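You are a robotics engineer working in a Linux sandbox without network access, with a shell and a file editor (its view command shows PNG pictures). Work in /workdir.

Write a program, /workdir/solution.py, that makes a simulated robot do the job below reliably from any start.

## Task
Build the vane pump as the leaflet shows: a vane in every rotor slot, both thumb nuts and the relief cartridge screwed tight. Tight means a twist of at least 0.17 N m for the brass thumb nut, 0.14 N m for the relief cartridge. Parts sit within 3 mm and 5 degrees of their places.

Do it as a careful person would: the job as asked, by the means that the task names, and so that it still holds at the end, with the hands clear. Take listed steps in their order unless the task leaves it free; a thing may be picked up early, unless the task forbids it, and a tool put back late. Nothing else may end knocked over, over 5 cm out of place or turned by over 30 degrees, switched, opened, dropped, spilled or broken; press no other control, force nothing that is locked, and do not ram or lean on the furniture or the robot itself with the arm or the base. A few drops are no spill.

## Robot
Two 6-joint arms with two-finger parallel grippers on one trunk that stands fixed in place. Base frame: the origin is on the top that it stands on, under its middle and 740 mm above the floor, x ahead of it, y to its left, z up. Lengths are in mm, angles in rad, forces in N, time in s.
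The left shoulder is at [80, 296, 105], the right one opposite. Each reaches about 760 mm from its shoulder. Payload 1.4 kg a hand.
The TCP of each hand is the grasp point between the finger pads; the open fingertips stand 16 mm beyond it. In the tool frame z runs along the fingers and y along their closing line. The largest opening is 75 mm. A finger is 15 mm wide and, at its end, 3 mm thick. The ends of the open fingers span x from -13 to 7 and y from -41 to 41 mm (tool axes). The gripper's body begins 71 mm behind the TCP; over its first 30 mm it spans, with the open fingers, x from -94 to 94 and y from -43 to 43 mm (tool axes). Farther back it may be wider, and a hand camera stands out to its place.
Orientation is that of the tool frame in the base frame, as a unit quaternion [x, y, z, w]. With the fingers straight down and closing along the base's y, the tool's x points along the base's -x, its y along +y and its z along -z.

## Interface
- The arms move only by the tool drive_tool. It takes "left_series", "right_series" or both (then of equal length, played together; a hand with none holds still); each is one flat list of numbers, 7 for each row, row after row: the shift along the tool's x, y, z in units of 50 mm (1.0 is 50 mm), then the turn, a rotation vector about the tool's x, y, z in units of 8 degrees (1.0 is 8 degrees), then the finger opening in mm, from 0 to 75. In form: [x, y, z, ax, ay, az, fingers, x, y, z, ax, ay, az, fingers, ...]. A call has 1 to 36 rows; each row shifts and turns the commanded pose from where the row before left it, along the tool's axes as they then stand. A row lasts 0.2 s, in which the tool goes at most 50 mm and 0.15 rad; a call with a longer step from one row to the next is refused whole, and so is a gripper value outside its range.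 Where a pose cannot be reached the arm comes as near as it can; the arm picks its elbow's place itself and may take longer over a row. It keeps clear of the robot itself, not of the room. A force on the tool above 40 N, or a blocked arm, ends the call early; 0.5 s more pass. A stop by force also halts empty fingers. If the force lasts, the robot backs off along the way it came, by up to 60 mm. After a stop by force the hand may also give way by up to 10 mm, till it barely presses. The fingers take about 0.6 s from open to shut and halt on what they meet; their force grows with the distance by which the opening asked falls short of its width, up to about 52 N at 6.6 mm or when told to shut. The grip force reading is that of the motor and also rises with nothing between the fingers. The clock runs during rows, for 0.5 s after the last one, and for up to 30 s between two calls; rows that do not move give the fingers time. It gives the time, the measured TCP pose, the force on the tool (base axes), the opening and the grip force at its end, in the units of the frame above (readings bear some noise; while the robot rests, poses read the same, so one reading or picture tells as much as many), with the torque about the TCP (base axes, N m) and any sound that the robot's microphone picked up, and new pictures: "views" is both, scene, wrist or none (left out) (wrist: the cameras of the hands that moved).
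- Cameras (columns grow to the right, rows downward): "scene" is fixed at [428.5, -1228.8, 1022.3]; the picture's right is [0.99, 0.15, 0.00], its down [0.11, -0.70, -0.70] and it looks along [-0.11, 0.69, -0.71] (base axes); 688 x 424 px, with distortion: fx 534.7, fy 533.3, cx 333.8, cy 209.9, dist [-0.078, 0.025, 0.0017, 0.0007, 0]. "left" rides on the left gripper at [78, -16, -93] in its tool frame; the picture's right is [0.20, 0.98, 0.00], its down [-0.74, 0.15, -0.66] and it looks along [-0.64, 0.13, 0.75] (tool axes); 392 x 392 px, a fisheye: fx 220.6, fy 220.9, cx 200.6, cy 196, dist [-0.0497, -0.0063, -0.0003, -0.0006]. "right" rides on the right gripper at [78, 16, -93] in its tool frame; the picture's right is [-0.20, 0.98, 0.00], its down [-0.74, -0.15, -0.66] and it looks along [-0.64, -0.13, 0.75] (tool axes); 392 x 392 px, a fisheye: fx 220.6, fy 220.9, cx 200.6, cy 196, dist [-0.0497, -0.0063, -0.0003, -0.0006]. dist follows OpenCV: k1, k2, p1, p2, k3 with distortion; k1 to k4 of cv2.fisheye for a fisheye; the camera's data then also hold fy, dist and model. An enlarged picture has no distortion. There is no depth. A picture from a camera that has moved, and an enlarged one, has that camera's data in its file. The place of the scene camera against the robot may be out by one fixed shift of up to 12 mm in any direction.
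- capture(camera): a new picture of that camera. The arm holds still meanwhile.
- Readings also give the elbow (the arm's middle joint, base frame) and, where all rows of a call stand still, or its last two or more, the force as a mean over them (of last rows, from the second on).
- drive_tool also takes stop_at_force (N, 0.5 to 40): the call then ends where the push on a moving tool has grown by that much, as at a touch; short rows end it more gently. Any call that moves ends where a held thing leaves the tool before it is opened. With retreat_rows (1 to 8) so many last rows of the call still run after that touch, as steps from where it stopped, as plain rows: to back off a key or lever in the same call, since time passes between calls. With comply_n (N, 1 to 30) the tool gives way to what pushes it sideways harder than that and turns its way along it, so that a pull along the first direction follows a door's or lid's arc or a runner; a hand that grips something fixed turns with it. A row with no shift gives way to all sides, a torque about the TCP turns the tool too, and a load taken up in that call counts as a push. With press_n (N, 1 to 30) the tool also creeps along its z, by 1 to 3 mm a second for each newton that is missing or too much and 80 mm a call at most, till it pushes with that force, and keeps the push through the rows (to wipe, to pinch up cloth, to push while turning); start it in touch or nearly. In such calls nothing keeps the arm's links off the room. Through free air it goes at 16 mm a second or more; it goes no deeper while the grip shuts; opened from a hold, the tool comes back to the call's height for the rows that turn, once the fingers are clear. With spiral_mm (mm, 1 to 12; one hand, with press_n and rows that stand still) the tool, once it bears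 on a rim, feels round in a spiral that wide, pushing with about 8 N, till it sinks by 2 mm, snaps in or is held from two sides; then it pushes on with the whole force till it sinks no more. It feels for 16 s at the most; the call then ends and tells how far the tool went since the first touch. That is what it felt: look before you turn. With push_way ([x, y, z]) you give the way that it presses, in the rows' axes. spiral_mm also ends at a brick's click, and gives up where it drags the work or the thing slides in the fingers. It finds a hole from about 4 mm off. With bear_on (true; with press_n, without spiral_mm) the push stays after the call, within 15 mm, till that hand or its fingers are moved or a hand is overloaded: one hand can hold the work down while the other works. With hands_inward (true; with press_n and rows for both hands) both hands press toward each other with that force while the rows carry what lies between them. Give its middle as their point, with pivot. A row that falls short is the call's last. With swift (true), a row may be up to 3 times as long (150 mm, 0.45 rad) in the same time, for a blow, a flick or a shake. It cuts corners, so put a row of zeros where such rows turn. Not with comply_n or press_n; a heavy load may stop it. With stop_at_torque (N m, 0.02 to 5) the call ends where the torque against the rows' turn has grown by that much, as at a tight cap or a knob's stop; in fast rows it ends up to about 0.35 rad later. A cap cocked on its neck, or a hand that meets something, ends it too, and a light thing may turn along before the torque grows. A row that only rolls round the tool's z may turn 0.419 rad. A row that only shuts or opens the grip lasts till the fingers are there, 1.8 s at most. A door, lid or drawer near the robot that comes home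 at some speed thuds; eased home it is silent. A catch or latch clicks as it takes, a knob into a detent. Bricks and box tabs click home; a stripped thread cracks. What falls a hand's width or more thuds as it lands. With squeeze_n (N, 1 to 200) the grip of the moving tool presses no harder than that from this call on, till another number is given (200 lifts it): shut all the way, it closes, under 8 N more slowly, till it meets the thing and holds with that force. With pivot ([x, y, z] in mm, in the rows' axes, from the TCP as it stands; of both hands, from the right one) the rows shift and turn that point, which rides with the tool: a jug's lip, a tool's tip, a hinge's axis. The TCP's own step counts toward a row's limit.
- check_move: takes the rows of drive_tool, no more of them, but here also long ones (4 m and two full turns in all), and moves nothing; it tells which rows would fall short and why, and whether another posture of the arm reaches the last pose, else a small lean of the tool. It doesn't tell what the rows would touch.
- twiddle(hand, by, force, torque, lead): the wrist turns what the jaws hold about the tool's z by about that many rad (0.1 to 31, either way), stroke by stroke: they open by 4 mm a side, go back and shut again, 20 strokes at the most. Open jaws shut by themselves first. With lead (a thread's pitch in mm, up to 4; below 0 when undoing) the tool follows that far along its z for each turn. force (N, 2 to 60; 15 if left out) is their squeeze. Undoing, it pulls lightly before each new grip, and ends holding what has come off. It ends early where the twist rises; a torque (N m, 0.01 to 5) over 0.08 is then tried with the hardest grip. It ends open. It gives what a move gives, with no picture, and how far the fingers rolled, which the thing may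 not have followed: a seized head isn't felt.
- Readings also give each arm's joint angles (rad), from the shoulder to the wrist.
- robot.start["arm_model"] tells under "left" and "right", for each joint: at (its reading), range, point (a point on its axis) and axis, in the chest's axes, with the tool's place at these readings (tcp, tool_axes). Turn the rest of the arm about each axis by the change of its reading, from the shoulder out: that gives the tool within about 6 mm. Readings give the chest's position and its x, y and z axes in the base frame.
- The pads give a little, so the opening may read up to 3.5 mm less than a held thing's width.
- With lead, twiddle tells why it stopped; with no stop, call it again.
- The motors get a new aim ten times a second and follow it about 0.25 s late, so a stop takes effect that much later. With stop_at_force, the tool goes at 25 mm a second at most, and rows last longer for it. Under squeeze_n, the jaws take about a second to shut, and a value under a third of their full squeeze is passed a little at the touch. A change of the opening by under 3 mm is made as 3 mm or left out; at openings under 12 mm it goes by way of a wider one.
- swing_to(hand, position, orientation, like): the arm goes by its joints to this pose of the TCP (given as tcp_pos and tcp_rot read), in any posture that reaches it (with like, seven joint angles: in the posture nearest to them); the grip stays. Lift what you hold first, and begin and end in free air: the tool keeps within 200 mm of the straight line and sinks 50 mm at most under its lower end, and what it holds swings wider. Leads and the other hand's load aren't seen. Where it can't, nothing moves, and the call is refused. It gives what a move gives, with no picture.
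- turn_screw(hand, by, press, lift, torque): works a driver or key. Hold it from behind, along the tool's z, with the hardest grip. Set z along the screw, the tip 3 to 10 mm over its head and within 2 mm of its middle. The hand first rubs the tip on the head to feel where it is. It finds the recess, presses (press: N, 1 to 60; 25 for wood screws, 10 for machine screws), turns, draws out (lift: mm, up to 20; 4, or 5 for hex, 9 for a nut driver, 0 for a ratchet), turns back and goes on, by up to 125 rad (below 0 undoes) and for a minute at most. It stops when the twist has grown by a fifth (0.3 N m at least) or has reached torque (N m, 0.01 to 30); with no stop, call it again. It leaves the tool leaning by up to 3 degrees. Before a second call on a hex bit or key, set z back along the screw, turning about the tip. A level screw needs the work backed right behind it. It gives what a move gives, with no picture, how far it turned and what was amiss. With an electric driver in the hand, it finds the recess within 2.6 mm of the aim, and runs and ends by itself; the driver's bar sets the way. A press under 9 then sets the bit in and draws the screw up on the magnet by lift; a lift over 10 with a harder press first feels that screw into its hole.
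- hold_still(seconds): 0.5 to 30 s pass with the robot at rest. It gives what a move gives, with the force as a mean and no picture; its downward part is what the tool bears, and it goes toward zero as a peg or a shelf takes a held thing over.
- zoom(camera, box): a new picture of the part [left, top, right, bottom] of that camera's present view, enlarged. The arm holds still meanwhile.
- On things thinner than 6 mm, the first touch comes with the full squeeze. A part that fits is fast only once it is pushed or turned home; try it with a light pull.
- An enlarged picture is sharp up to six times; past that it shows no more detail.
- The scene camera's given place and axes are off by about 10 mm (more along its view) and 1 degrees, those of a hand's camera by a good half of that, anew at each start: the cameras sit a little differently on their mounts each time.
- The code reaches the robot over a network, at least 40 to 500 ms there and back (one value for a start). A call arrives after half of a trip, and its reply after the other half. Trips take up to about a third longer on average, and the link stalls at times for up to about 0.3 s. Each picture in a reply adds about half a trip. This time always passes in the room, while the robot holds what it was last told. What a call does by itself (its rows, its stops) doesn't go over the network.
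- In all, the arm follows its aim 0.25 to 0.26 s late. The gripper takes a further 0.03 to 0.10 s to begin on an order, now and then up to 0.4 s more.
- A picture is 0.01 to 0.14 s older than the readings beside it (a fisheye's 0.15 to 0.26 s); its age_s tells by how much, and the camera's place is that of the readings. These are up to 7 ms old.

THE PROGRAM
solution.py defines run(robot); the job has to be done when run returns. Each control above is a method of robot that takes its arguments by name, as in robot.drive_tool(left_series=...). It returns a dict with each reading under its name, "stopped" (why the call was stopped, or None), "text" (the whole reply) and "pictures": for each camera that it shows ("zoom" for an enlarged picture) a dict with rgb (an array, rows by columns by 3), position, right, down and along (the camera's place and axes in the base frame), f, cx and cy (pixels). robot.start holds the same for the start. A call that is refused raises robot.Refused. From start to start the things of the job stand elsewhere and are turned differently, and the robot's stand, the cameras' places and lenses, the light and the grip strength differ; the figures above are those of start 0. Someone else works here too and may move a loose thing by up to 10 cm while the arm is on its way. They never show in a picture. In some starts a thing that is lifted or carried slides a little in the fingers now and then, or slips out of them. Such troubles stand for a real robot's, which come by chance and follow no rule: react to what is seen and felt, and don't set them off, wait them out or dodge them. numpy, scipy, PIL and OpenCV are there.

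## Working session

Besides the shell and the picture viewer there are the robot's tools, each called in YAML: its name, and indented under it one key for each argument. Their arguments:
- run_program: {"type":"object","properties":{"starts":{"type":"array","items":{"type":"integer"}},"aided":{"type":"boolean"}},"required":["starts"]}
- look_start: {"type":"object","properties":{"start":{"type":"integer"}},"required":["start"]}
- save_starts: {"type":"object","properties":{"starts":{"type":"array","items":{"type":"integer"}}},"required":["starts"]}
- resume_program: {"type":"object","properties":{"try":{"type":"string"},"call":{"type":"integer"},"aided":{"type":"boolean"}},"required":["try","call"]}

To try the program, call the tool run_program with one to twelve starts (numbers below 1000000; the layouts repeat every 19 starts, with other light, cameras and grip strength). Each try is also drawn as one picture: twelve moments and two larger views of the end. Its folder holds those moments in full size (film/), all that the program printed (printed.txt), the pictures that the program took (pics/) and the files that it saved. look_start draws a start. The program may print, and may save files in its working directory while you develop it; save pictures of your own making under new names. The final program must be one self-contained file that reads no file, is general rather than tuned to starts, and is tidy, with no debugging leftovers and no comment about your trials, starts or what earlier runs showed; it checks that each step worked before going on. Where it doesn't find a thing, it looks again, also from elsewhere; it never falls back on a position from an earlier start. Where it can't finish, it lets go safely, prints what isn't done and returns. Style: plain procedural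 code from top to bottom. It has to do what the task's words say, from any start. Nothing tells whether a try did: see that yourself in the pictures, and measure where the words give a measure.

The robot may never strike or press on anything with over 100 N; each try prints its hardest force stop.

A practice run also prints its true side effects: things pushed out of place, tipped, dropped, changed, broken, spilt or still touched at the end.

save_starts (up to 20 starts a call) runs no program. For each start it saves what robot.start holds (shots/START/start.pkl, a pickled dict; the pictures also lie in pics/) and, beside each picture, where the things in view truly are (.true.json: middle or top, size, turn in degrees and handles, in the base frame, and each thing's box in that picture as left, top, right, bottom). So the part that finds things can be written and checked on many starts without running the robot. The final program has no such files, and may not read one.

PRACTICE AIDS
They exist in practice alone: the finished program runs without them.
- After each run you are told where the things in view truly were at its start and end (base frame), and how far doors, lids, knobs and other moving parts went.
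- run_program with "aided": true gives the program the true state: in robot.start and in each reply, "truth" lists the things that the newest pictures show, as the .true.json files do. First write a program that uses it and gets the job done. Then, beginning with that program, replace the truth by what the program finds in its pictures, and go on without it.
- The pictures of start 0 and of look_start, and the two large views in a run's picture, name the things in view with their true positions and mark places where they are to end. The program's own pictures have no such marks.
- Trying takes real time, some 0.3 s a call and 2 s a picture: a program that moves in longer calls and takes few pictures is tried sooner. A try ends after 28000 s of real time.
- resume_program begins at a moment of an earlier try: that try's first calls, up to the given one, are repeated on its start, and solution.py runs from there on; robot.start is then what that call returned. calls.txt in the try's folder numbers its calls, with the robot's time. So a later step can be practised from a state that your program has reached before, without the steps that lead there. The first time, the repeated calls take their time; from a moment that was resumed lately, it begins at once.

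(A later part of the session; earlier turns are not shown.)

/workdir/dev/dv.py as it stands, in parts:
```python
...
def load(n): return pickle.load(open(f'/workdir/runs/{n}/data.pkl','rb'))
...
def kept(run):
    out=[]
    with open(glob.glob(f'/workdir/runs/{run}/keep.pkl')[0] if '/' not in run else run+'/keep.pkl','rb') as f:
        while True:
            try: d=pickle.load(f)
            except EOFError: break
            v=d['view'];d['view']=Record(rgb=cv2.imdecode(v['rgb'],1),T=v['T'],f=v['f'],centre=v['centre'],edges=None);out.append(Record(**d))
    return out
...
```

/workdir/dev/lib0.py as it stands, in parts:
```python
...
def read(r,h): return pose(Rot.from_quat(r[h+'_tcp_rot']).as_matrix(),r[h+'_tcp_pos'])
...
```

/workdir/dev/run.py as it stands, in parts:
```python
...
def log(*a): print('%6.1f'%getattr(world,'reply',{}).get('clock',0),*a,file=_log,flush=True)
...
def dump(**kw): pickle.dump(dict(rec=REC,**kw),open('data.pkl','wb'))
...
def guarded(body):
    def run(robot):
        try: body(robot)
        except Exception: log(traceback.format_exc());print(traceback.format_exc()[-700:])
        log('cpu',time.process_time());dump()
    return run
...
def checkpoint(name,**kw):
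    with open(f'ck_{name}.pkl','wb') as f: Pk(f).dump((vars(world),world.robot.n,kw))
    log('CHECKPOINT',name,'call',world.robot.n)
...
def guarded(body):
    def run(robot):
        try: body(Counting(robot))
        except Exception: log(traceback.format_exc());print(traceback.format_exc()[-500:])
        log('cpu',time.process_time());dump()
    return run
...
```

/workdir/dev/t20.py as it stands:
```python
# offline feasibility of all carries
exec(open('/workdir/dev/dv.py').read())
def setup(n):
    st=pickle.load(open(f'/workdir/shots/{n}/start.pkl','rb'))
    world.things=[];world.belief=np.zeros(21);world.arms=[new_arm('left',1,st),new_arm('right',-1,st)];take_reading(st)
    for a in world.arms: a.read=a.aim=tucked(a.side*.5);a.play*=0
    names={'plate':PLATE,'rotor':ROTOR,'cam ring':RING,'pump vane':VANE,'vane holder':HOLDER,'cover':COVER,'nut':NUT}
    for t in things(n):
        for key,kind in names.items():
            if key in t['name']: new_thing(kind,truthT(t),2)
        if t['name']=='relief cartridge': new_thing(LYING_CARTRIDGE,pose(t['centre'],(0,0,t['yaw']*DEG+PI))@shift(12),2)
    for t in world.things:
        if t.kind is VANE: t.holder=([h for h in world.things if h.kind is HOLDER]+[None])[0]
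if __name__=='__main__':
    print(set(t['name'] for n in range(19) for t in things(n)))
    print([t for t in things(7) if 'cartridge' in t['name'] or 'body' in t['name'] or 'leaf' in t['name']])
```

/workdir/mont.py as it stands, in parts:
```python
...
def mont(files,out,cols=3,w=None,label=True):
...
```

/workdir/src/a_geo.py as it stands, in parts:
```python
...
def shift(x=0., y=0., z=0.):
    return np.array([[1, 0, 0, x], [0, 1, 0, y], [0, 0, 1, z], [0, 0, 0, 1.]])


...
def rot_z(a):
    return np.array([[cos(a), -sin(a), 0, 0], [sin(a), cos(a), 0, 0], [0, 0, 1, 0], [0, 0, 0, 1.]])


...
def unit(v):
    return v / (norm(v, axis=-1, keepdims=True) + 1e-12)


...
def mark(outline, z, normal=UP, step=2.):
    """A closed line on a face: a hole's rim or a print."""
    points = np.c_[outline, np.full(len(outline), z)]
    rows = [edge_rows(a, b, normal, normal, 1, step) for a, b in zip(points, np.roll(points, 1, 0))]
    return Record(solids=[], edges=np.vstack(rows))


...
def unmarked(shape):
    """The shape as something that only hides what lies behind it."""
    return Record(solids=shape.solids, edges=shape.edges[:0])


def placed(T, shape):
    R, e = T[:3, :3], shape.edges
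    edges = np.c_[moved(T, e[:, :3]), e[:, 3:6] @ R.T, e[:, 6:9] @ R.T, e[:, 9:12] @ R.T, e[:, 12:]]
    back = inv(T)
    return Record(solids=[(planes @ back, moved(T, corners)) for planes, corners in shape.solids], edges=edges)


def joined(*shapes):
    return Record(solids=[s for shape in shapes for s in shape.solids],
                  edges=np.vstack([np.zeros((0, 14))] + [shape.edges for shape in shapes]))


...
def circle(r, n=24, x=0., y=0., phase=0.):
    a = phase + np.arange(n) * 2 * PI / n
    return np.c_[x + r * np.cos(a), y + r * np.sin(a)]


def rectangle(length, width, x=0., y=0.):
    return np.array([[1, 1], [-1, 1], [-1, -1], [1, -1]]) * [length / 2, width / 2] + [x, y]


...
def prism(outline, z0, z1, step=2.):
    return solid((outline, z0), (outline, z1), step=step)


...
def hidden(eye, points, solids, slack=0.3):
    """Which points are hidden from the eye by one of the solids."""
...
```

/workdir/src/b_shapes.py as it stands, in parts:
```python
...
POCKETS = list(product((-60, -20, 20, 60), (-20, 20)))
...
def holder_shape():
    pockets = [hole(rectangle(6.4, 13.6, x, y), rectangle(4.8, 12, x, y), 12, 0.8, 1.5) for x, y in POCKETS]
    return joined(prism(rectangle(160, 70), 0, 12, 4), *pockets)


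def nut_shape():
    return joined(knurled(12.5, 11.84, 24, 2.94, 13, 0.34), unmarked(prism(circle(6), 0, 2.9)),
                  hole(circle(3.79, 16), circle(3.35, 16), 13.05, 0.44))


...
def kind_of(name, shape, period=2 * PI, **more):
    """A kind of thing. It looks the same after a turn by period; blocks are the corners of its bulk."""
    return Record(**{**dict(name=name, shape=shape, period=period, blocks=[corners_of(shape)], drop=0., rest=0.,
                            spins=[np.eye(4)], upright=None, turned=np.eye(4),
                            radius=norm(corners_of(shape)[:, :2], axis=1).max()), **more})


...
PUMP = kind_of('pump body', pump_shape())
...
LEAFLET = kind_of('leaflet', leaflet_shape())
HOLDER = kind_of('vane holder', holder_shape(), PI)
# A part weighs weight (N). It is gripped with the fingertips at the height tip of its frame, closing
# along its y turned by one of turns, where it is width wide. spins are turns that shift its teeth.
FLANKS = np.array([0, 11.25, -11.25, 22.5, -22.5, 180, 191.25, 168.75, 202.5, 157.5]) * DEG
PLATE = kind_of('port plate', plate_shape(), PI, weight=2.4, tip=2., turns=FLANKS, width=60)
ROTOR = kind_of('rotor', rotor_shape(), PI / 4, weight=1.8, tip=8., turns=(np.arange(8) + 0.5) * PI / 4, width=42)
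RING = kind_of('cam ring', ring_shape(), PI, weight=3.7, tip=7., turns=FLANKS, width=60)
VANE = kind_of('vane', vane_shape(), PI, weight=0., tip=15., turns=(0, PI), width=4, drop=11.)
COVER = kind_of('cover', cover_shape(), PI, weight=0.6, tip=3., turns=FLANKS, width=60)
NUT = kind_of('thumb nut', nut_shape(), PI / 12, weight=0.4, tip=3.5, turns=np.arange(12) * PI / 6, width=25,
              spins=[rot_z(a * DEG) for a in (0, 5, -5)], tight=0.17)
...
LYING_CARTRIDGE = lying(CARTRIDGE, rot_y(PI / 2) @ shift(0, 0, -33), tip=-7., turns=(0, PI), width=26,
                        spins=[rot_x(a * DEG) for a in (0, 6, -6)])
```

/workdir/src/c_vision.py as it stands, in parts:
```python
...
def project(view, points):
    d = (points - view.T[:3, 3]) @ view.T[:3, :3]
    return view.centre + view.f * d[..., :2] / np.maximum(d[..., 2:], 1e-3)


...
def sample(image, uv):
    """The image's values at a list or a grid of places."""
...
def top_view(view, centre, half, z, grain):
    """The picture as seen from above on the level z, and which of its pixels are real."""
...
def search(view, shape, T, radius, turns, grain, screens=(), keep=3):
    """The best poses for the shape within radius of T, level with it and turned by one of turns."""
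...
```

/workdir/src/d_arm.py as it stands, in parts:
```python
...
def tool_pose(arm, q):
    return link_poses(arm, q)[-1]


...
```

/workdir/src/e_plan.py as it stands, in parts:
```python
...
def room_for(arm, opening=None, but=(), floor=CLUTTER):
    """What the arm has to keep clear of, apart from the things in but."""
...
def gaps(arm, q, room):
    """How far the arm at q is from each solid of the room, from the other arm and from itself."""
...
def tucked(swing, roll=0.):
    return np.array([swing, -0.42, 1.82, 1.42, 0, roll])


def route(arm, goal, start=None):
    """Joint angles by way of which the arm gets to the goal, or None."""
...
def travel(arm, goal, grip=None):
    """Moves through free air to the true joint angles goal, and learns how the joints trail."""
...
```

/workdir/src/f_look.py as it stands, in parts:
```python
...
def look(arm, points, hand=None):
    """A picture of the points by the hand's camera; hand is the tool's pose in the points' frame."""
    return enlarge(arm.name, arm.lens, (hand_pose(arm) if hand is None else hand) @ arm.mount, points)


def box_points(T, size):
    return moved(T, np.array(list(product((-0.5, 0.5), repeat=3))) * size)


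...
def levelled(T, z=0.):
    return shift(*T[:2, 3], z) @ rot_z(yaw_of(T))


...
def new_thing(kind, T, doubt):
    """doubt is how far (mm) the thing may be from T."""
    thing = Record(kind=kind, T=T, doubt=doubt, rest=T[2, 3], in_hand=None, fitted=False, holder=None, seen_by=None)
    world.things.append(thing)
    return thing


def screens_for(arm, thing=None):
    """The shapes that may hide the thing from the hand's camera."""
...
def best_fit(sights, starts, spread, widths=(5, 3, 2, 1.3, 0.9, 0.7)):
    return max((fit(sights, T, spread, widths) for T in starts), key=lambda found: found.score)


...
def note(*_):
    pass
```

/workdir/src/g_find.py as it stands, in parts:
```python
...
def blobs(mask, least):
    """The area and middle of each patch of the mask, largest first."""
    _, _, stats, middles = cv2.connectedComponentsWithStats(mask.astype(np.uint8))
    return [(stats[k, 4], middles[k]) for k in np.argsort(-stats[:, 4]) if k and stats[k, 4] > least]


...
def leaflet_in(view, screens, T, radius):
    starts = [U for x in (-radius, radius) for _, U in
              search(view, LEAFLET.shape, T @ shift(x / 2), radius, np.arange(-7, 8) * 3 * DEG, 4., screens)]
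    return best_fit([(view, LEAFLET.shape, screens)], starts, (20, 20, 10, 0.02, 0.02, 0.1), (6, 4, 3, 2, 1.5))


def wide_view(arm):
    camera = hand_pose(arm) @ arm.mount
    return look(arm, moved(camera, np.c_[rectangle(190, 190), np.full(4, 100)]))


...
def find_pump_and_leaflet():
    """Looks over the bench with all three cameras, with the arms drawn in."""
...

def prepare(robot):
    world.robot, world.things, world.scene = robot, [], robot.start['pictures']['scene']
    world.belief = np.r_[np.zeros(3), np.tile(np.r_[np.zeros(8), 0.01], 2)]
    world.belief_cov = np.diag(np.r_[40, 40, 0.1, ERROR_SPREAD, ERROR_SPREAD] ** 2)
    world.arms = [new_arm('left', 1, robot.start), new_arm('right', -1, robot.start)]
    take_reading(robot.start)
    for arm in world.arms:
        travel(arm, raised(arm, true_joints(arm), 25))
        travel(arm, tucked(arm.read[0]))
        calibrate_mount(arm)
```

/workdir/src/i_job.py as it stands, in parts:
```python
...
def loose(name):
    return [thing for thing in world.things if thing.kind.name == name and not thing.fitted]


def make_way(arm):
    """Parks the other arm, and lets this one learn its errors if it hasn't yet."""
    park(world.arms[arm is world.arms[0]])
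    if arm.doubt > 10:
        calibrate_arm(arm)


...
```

View /workdir/v/a.png

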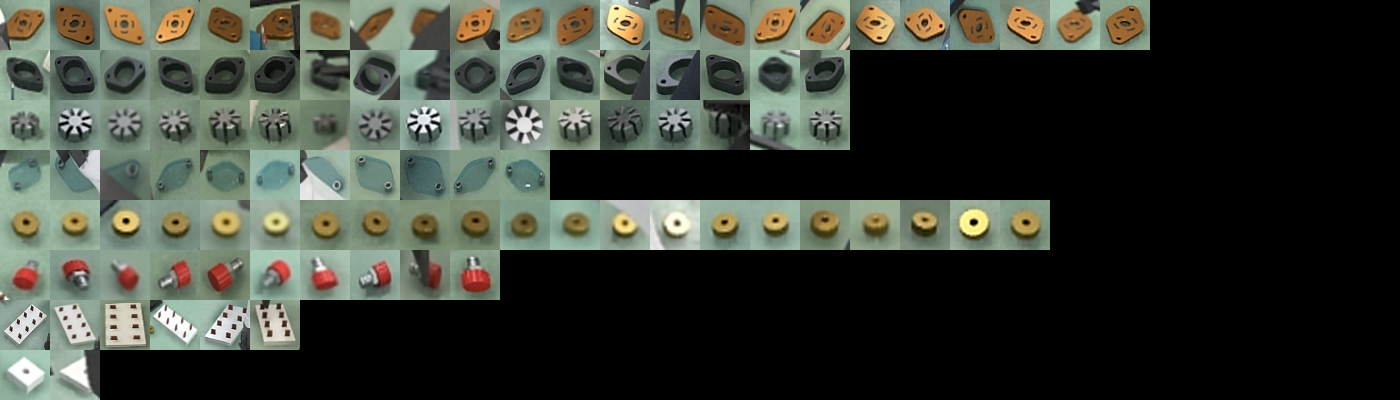

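```bash
cd /workdir; python3 - <<'E'
p='/workdir/src/b_shapes.py';s=open(p).read()
s=s.replace('''def nut_shape():''','''def block_shape():
    return joined(prism(rectangle(50, 50), 0, 18, 3), mark(circle(7.5), 18))


def nut_shape():''')
s=s.replace('''HOLDER = kind_of('vane holder', holder_shape(), PI)
''','''HOLDER = kind_of('vane holder', holder_shape(), PI)
BLOCK = kind_of('cartridge holder', block_shape(), PI / 2)
''')
open(p,'w').write(s)
p='/workdir/src/g_find.py';s=open(p).read()
s=s.replace('''def prepare(robot):''','''def sight_leaflet(arm):
    leaflet = world.leaflet
    travel(arm, survey_joints(np.arctan2(*(leaflet.T[:3, 3] - arm.base)[1::-1]), True))
    view = wide_view(arm)
    found = leaflet_in(view, screens_for(arm, leaflet), leaflet.T, 40)
    note('leaflet', arm, view, found, leaflet.T)
    if found.score > 0.2:
        leaflet.T, leaflet.doubt = levelled(found.T), 10.


# What is looked for on the bench: the kind, how many there are, the area (mm²) of its patch, and by
# how much that is redder, bluer and brighter than the bench (as logarithms).
SOUGHT = [(PLATE, 1, (1500, 7000), lambda red, blue, light: (red > 0.22) & (blue < -0.22)),
          (NUT, 2, (130, 1400), lambda red, blue, light: (red > 0.1) & (blue < -0.17)),
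          (LYING_CARTRIDGE, 1, (130, 2200), lambda red, blue, light: (red > 0.55) & (blue > -0.2)),
          (HOLDER, 1, (4000, 17000), lambda red, blue, light: (red > 0.07) & (blue > -0.2)),
          (BLOCK, 1, (1200, 5000), lambda red, blue, light: (red > 0.07) & (blue > 0.02) & (light > 0.05)),
          (RING, 1, (1800, 11000), lambda red, blue, light: (red < 0.3) & (light < -0.5)),
          (ROTOR, 1, (600, 4500), lambda red, blue, light: (red > 0.04) & (red < 0.35) & (blue > 0.02) | (light < -0.45)),
          (COVER, 1, (1200, 7500), lambda red, blue, light: (blue - red > 0.1) & (light > -0.6))]
BENCH, CELL = 700, 3.5  # the half width of the bench as it is mapped round an arm, and the map's grain


def survey_joints(swing, far):
    return np.array([swing, -0.4, 1.4, 1.42, 0, 0]) if far else tucked(swing)


def missing(kind):
    number = next(number for sought, number, _, _ in SOUGHT if sought.name == kind.name)
    return number - sum(thing.kind.name == kind.name for thing in world.things)


def bench_map(arm, view):
    """The places of the bench as this view shows them from above, their tints, and which of them show."""
    centre = view.T[:2, 3] + 300 * unit(view.T[:2, 2])
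    rgb, real = top_view(view, centre, BENCH, 10, CELL)
    ticks = (np.arange(len(real)) - len(real) // 2) * CELL
    places = np.dstack([*np.meshgrid(centre[0] + ticks, centre[1] + ticks), np.full(real.shape, 10.)])
    real &= (project(view, places)[..., 1] < 0.7 * len(view.rgb)) & (norm(places - view.T[:3, 3], axis=2) < 950)
    real &= np.min([norm(places - a.base, axis=2) for a in world.arms], axis=0) < 850
    tall = [placed(t.T, unmarked(t.kind.shape)) for t in (world.pump, world.leaflet)]
    behind = np.zeros_like(real)
    behind[real] = hidden(view.T[:3, 3], places[real] - 6 * UP, joined(screens_for(arm)[0], *tall).solids)
    real &= cv2.dilate(behind.astype(np.uint8), np.ones((5, 5))) == 0
    filled = np.where(real[..., None], rgb, np.median(rgb[real], axis=0) if real.any() else 0).astype(np.uint8)
    red, green, blue = np.moveaxis(np.log((filled + 6.) / (cv2.medianBlur(filled, 61) + 6.)), 2, 0)
    return places, (red - green, blue - green, green), real


def identify(arm, kind, place):
    """Fits a thing of this kind, turned any way, to an enlarged picture of the place."""
    T, radius = shift(*place[:2], kind.rest), 12 + kind.radius / 3
    view = look(arm, box_points(shift(*place), (2 * kind.radius + radius, 2 * kind.radius + radius, 30)))
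    screens = screens_for(arm)
    grain = max(kind.radius / 50, 1.5 * norm(view.T[:3, 3] - place) / view.f)
    turns = np.arange(0, kind.period, 2 * grain / kind.radius)
    starts = [U @ spin for _, U in search(view, kind.shape, T, radius, turns, grain, screens) for spin in kind.spins]
    spread = (5, 5, 3 + arm.doubt / 3, 0.1 if kind.upright else 0.02, 0.02, 0.1)
    found = best_fit([(view, kind.shape, screens)], starts, spread, (7, 5, 3, 2, 1.3, 0.9, 0.7))
    note('? ' + kind.name, arm, view, found, T)
    return view, found


def add_vanes(holder, view):
    """Notes a vane in each pocket of the holder over which the picture is dark red."""
    for x, y in POCKETS:
        T = holder.T @ shift(x, y, 4) @ rot_z(PI / 2)
        r, g, b = np.median(sample(view.rgb, project(view, box_points(T @ shift(0, 0, 18), (4, 1, 5)))), axis=0)
        if r > 1.15 * g:
            new_thing(VANE, levelled(T, 4), holder.doubt).holder = holder


def spot_things(arm):
    """Looks for the missing things from where the arm is."""
    wide = wide_view(arm)
    note('wide', arm, wide, Record(T=np.eye(4), score=0, length=0), np.eye(4))
    places, tints, real = bench_map(arm, wide)
    for kind, _, (least, most), has_tint in SOUGHT:
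        mask = cv2.morphologyEx((has_tint(*tints) & real).astype(np.uint8), cv2.MORPH_CLOSE, np.ones((3, 3)))
        mask = cv2.morphologyEx(mask, cv2.MORPH_OPEN, np.ones((2, 2)))
        for area, middle in blobs(mask, least / CELL ** 2):
            place = places[round(middle[1]), round(middle[0])]
            taken = any(norm(t.T[:2, 3] - place[:2]) < 0.5 * t.kind.radius + 12 for t in world.things)
            if area * CELL ** 2 > most or taken or not missing(kind):
                continue
            view, found = identify(arm, kind, place)
            if found.score > 0.3 and found.length > 150:
                doubt = 2 + arm.doubt + norm(view.T[:3, 3] - place) / 100
                thing = new_thing(kind, levelled(found.T, kind.rest), doubt)
                if kind is HOLDER:
                    thing.T = found.T
                    add_vanes(thing, view)


def survey(arm):
    """Looks all round till nothing is missing."""
    for far, swing in product((False, True), (0.3, -0.5, -1.3, -2., 1.1)):
        if not any(missing(kind) for kind, *_ in SOUGHT):
            return
        q = survey_joints(arm.side * swing, far)
        if gaps(arm, q, room_for(arm)).min() > MARGIN and route(arm, q) is not None:
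            travel(arm, q)
            spot_things(arm)


def prepare(robot):''')
open(p,'w').write(s)
E
cat > dev/t22.py <<'E'
exec(open('/workdir/dev/t20.py').read().split("if __name__")[0])
PL=pickle.load(open('/workdir/dev/pl.pkl','rb'))
setup(2);a=world.arms[1]
for far in (0,1):
    C=tool_pose(a,survey_joints(0,far))@a.mount;print(C[:3,3]-[60,-300,0],np.arccos(-C[2,2])/DEG)
ims=[]
for r,n in (('015_start2',2),('015_start12',12),('015_start4',4)):
    setup(n);world.things=[];world.pump=new_thing(PUMP,levelled(PL[n][0]),0);world.leaflet=new_thing(LEAFLET,levelled(PL[n][1]),12)
    k=kept(r)[1];a=world.arms[1];a.read,a.play,a.mount=k.read,k.play,k.mount
    t=time.time();places,tints,real=bench_map(a,k.view);print(time.time()-t)
    im=np.clip(128+np.dstack([tints[0]*400,tints[2]*150,tints[1]*400]),0,255).astype(np.uint8)*real[...,None]
    for kind,_,(lo,hi),f in SOUGHT:
        mask=cv2.morphologyEx((f(*tints)&real).astype(np.uint8),cv2.MORPH_CLOSE,np.ones((3,3)));mask=cv2.morphologyEx(mask,cv2.MORPH_OPEN,np.ones((2,2)))
        print(n,kind.name,[(int(A*CELL**2),places[round(m[1]),round(m[0])][:2].round().tolist()) for A,m in blobs(mask,lo/CELL**2) if A*CELL**2<hi])
    ims.append(im)
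mont(ims,'v/a.png',3)
E
python3 dev/t22.py
```

```text
[ 73.53  16.87 268.62] 59.2949668931186
[ 95.8   16.87 339.6 ] 81.97816493911353
0.14915871620178223
2 port plate []
2 thumb nut []
2 relief cartridge [(1739, [255.0, 497.0])]
2 vane holder [(9787, [692.0, 105.0]), (8305, [286.0, 549.0]), (5978, [507.0, -259.0]), (4373, [115.0, -53.0])]
2 cartridge holder [(3846, [507.0, -259.0])]
2 cam ring [(5965, [654.0, 462.0]), (3895, [423.0, -151.0])]
2 rotor [(4042, [423.0, -151.0]), (2658, [374.0, -0.0]), (2205, [118.0, -91.0]), (1739, [125.0, 101.0])]
2 cover [(6480, [766.0, 360.0]), (2425, [734.0, 171.0]), (2217, [871.0, 241.0])]
0.14739346504211426
12 port plate []
12 thumb nut [(1335, [458.0, -76.0]), (661, [636.0, -220.0]), (588, [255.0, -227.0]), (232, [465.0, -132.0])]
12 relief cartridge [(1078, [517.0, -342.0])]
12 vane holder [(7533, [458.0, 18.0]), (4410, [605.0, -318.0])]
12 cartridge holder [(3160, [615.0, -321.0]), (2266, [482.0, -6.0]), (1555, [888.0, -363.0])]
12 cam ring [(4728, [171.0, -115.0]), (3442, [297.0, -157.0])]
12 rotor [(3797, [297.0, -157.0]), (2033, [409.0, 550.0]), (1776, [374.0, -6.0]), (1555, [888.0, -363.0]), (1323, [458.0, -76.0]), (980, [384.0, -335.0]), (710, [633.0, -220.0]), (624, [314.0, -328.0]), (612, [881.0, -143.0])]
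12 cover [(7239, [384.0, 508.0]), (4459, [241.0, 64.0])]
0.14213943481445312
4 port plate [(4336, [259.0, 62.0])]
4 thumb nut [(722, [326.0, -26.0]), (588, [508.0, -239.0])]
4 relief cartridge []
4 vane holder [(6480, [277.0, 587.0])]
4 cartridge holder []
4 cam ring [(5292, [263.0, 580.0]), (5071, [480.0, -152.0])]
4 rotor [(3111, [357.0, -330.0]), (2094, [207.0, -99.0]), (1531, [343.0, 517.0]), (955, [273.0, -134.0]), (882, [60.0, -5.0]), (673, [249.0, -316.0])]
4 cover [(5537, [172.0, 202.0])]
```

View /workdir/v/a.png

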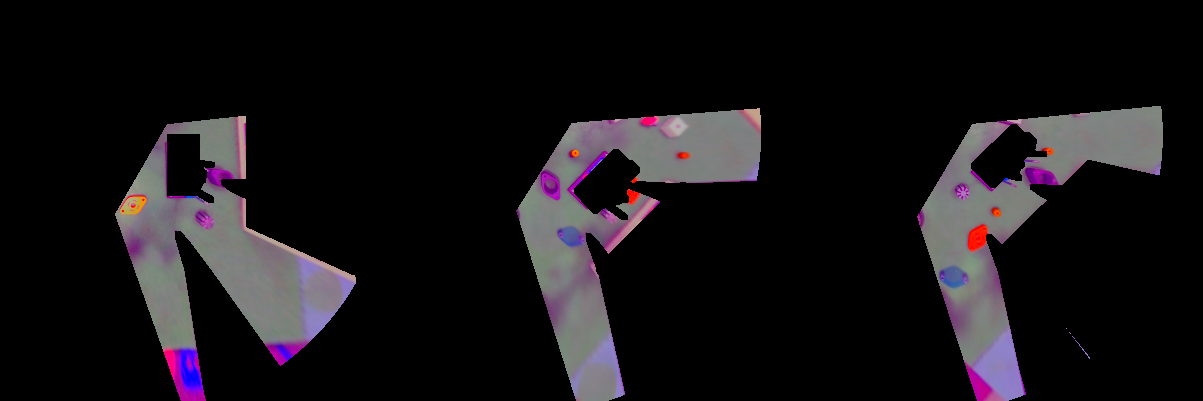

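```bash
cd /workdir; sed -i 's/(red > 0.22) \& (blue < -0.22)/(red > 0.12) \& (blue < -0.12)/' src/g_find.py; cat > solution.py <<'E'
exec(open('/workdir/dev/run.py').read())
def body(robot):
    prepare(robot)
    find_pump_and_leaflet()
    arms=sorted(world.arms,key=lambda a:norm(a.base-world.pump.T[:3,3]))
    make_way(arms[0])
    sight_leaflet(arms[0])
    for arm in arms:
        if any(missing(kind) for kind,*_ in SOUGHT):
            make_way(arm);survey(arm)
            log('SURVEY',arm.name,[kind.name for kind,*_ in SOUGHT if missing(kind)],len(loose('vane')))
    pickle.dump([(t.kind.name,t.T,t.doubt) for t in world.things],open('found.pkl','wb'))
    checkpoint('found')
run=guarded(body)
E
```

```text
(no output)
```

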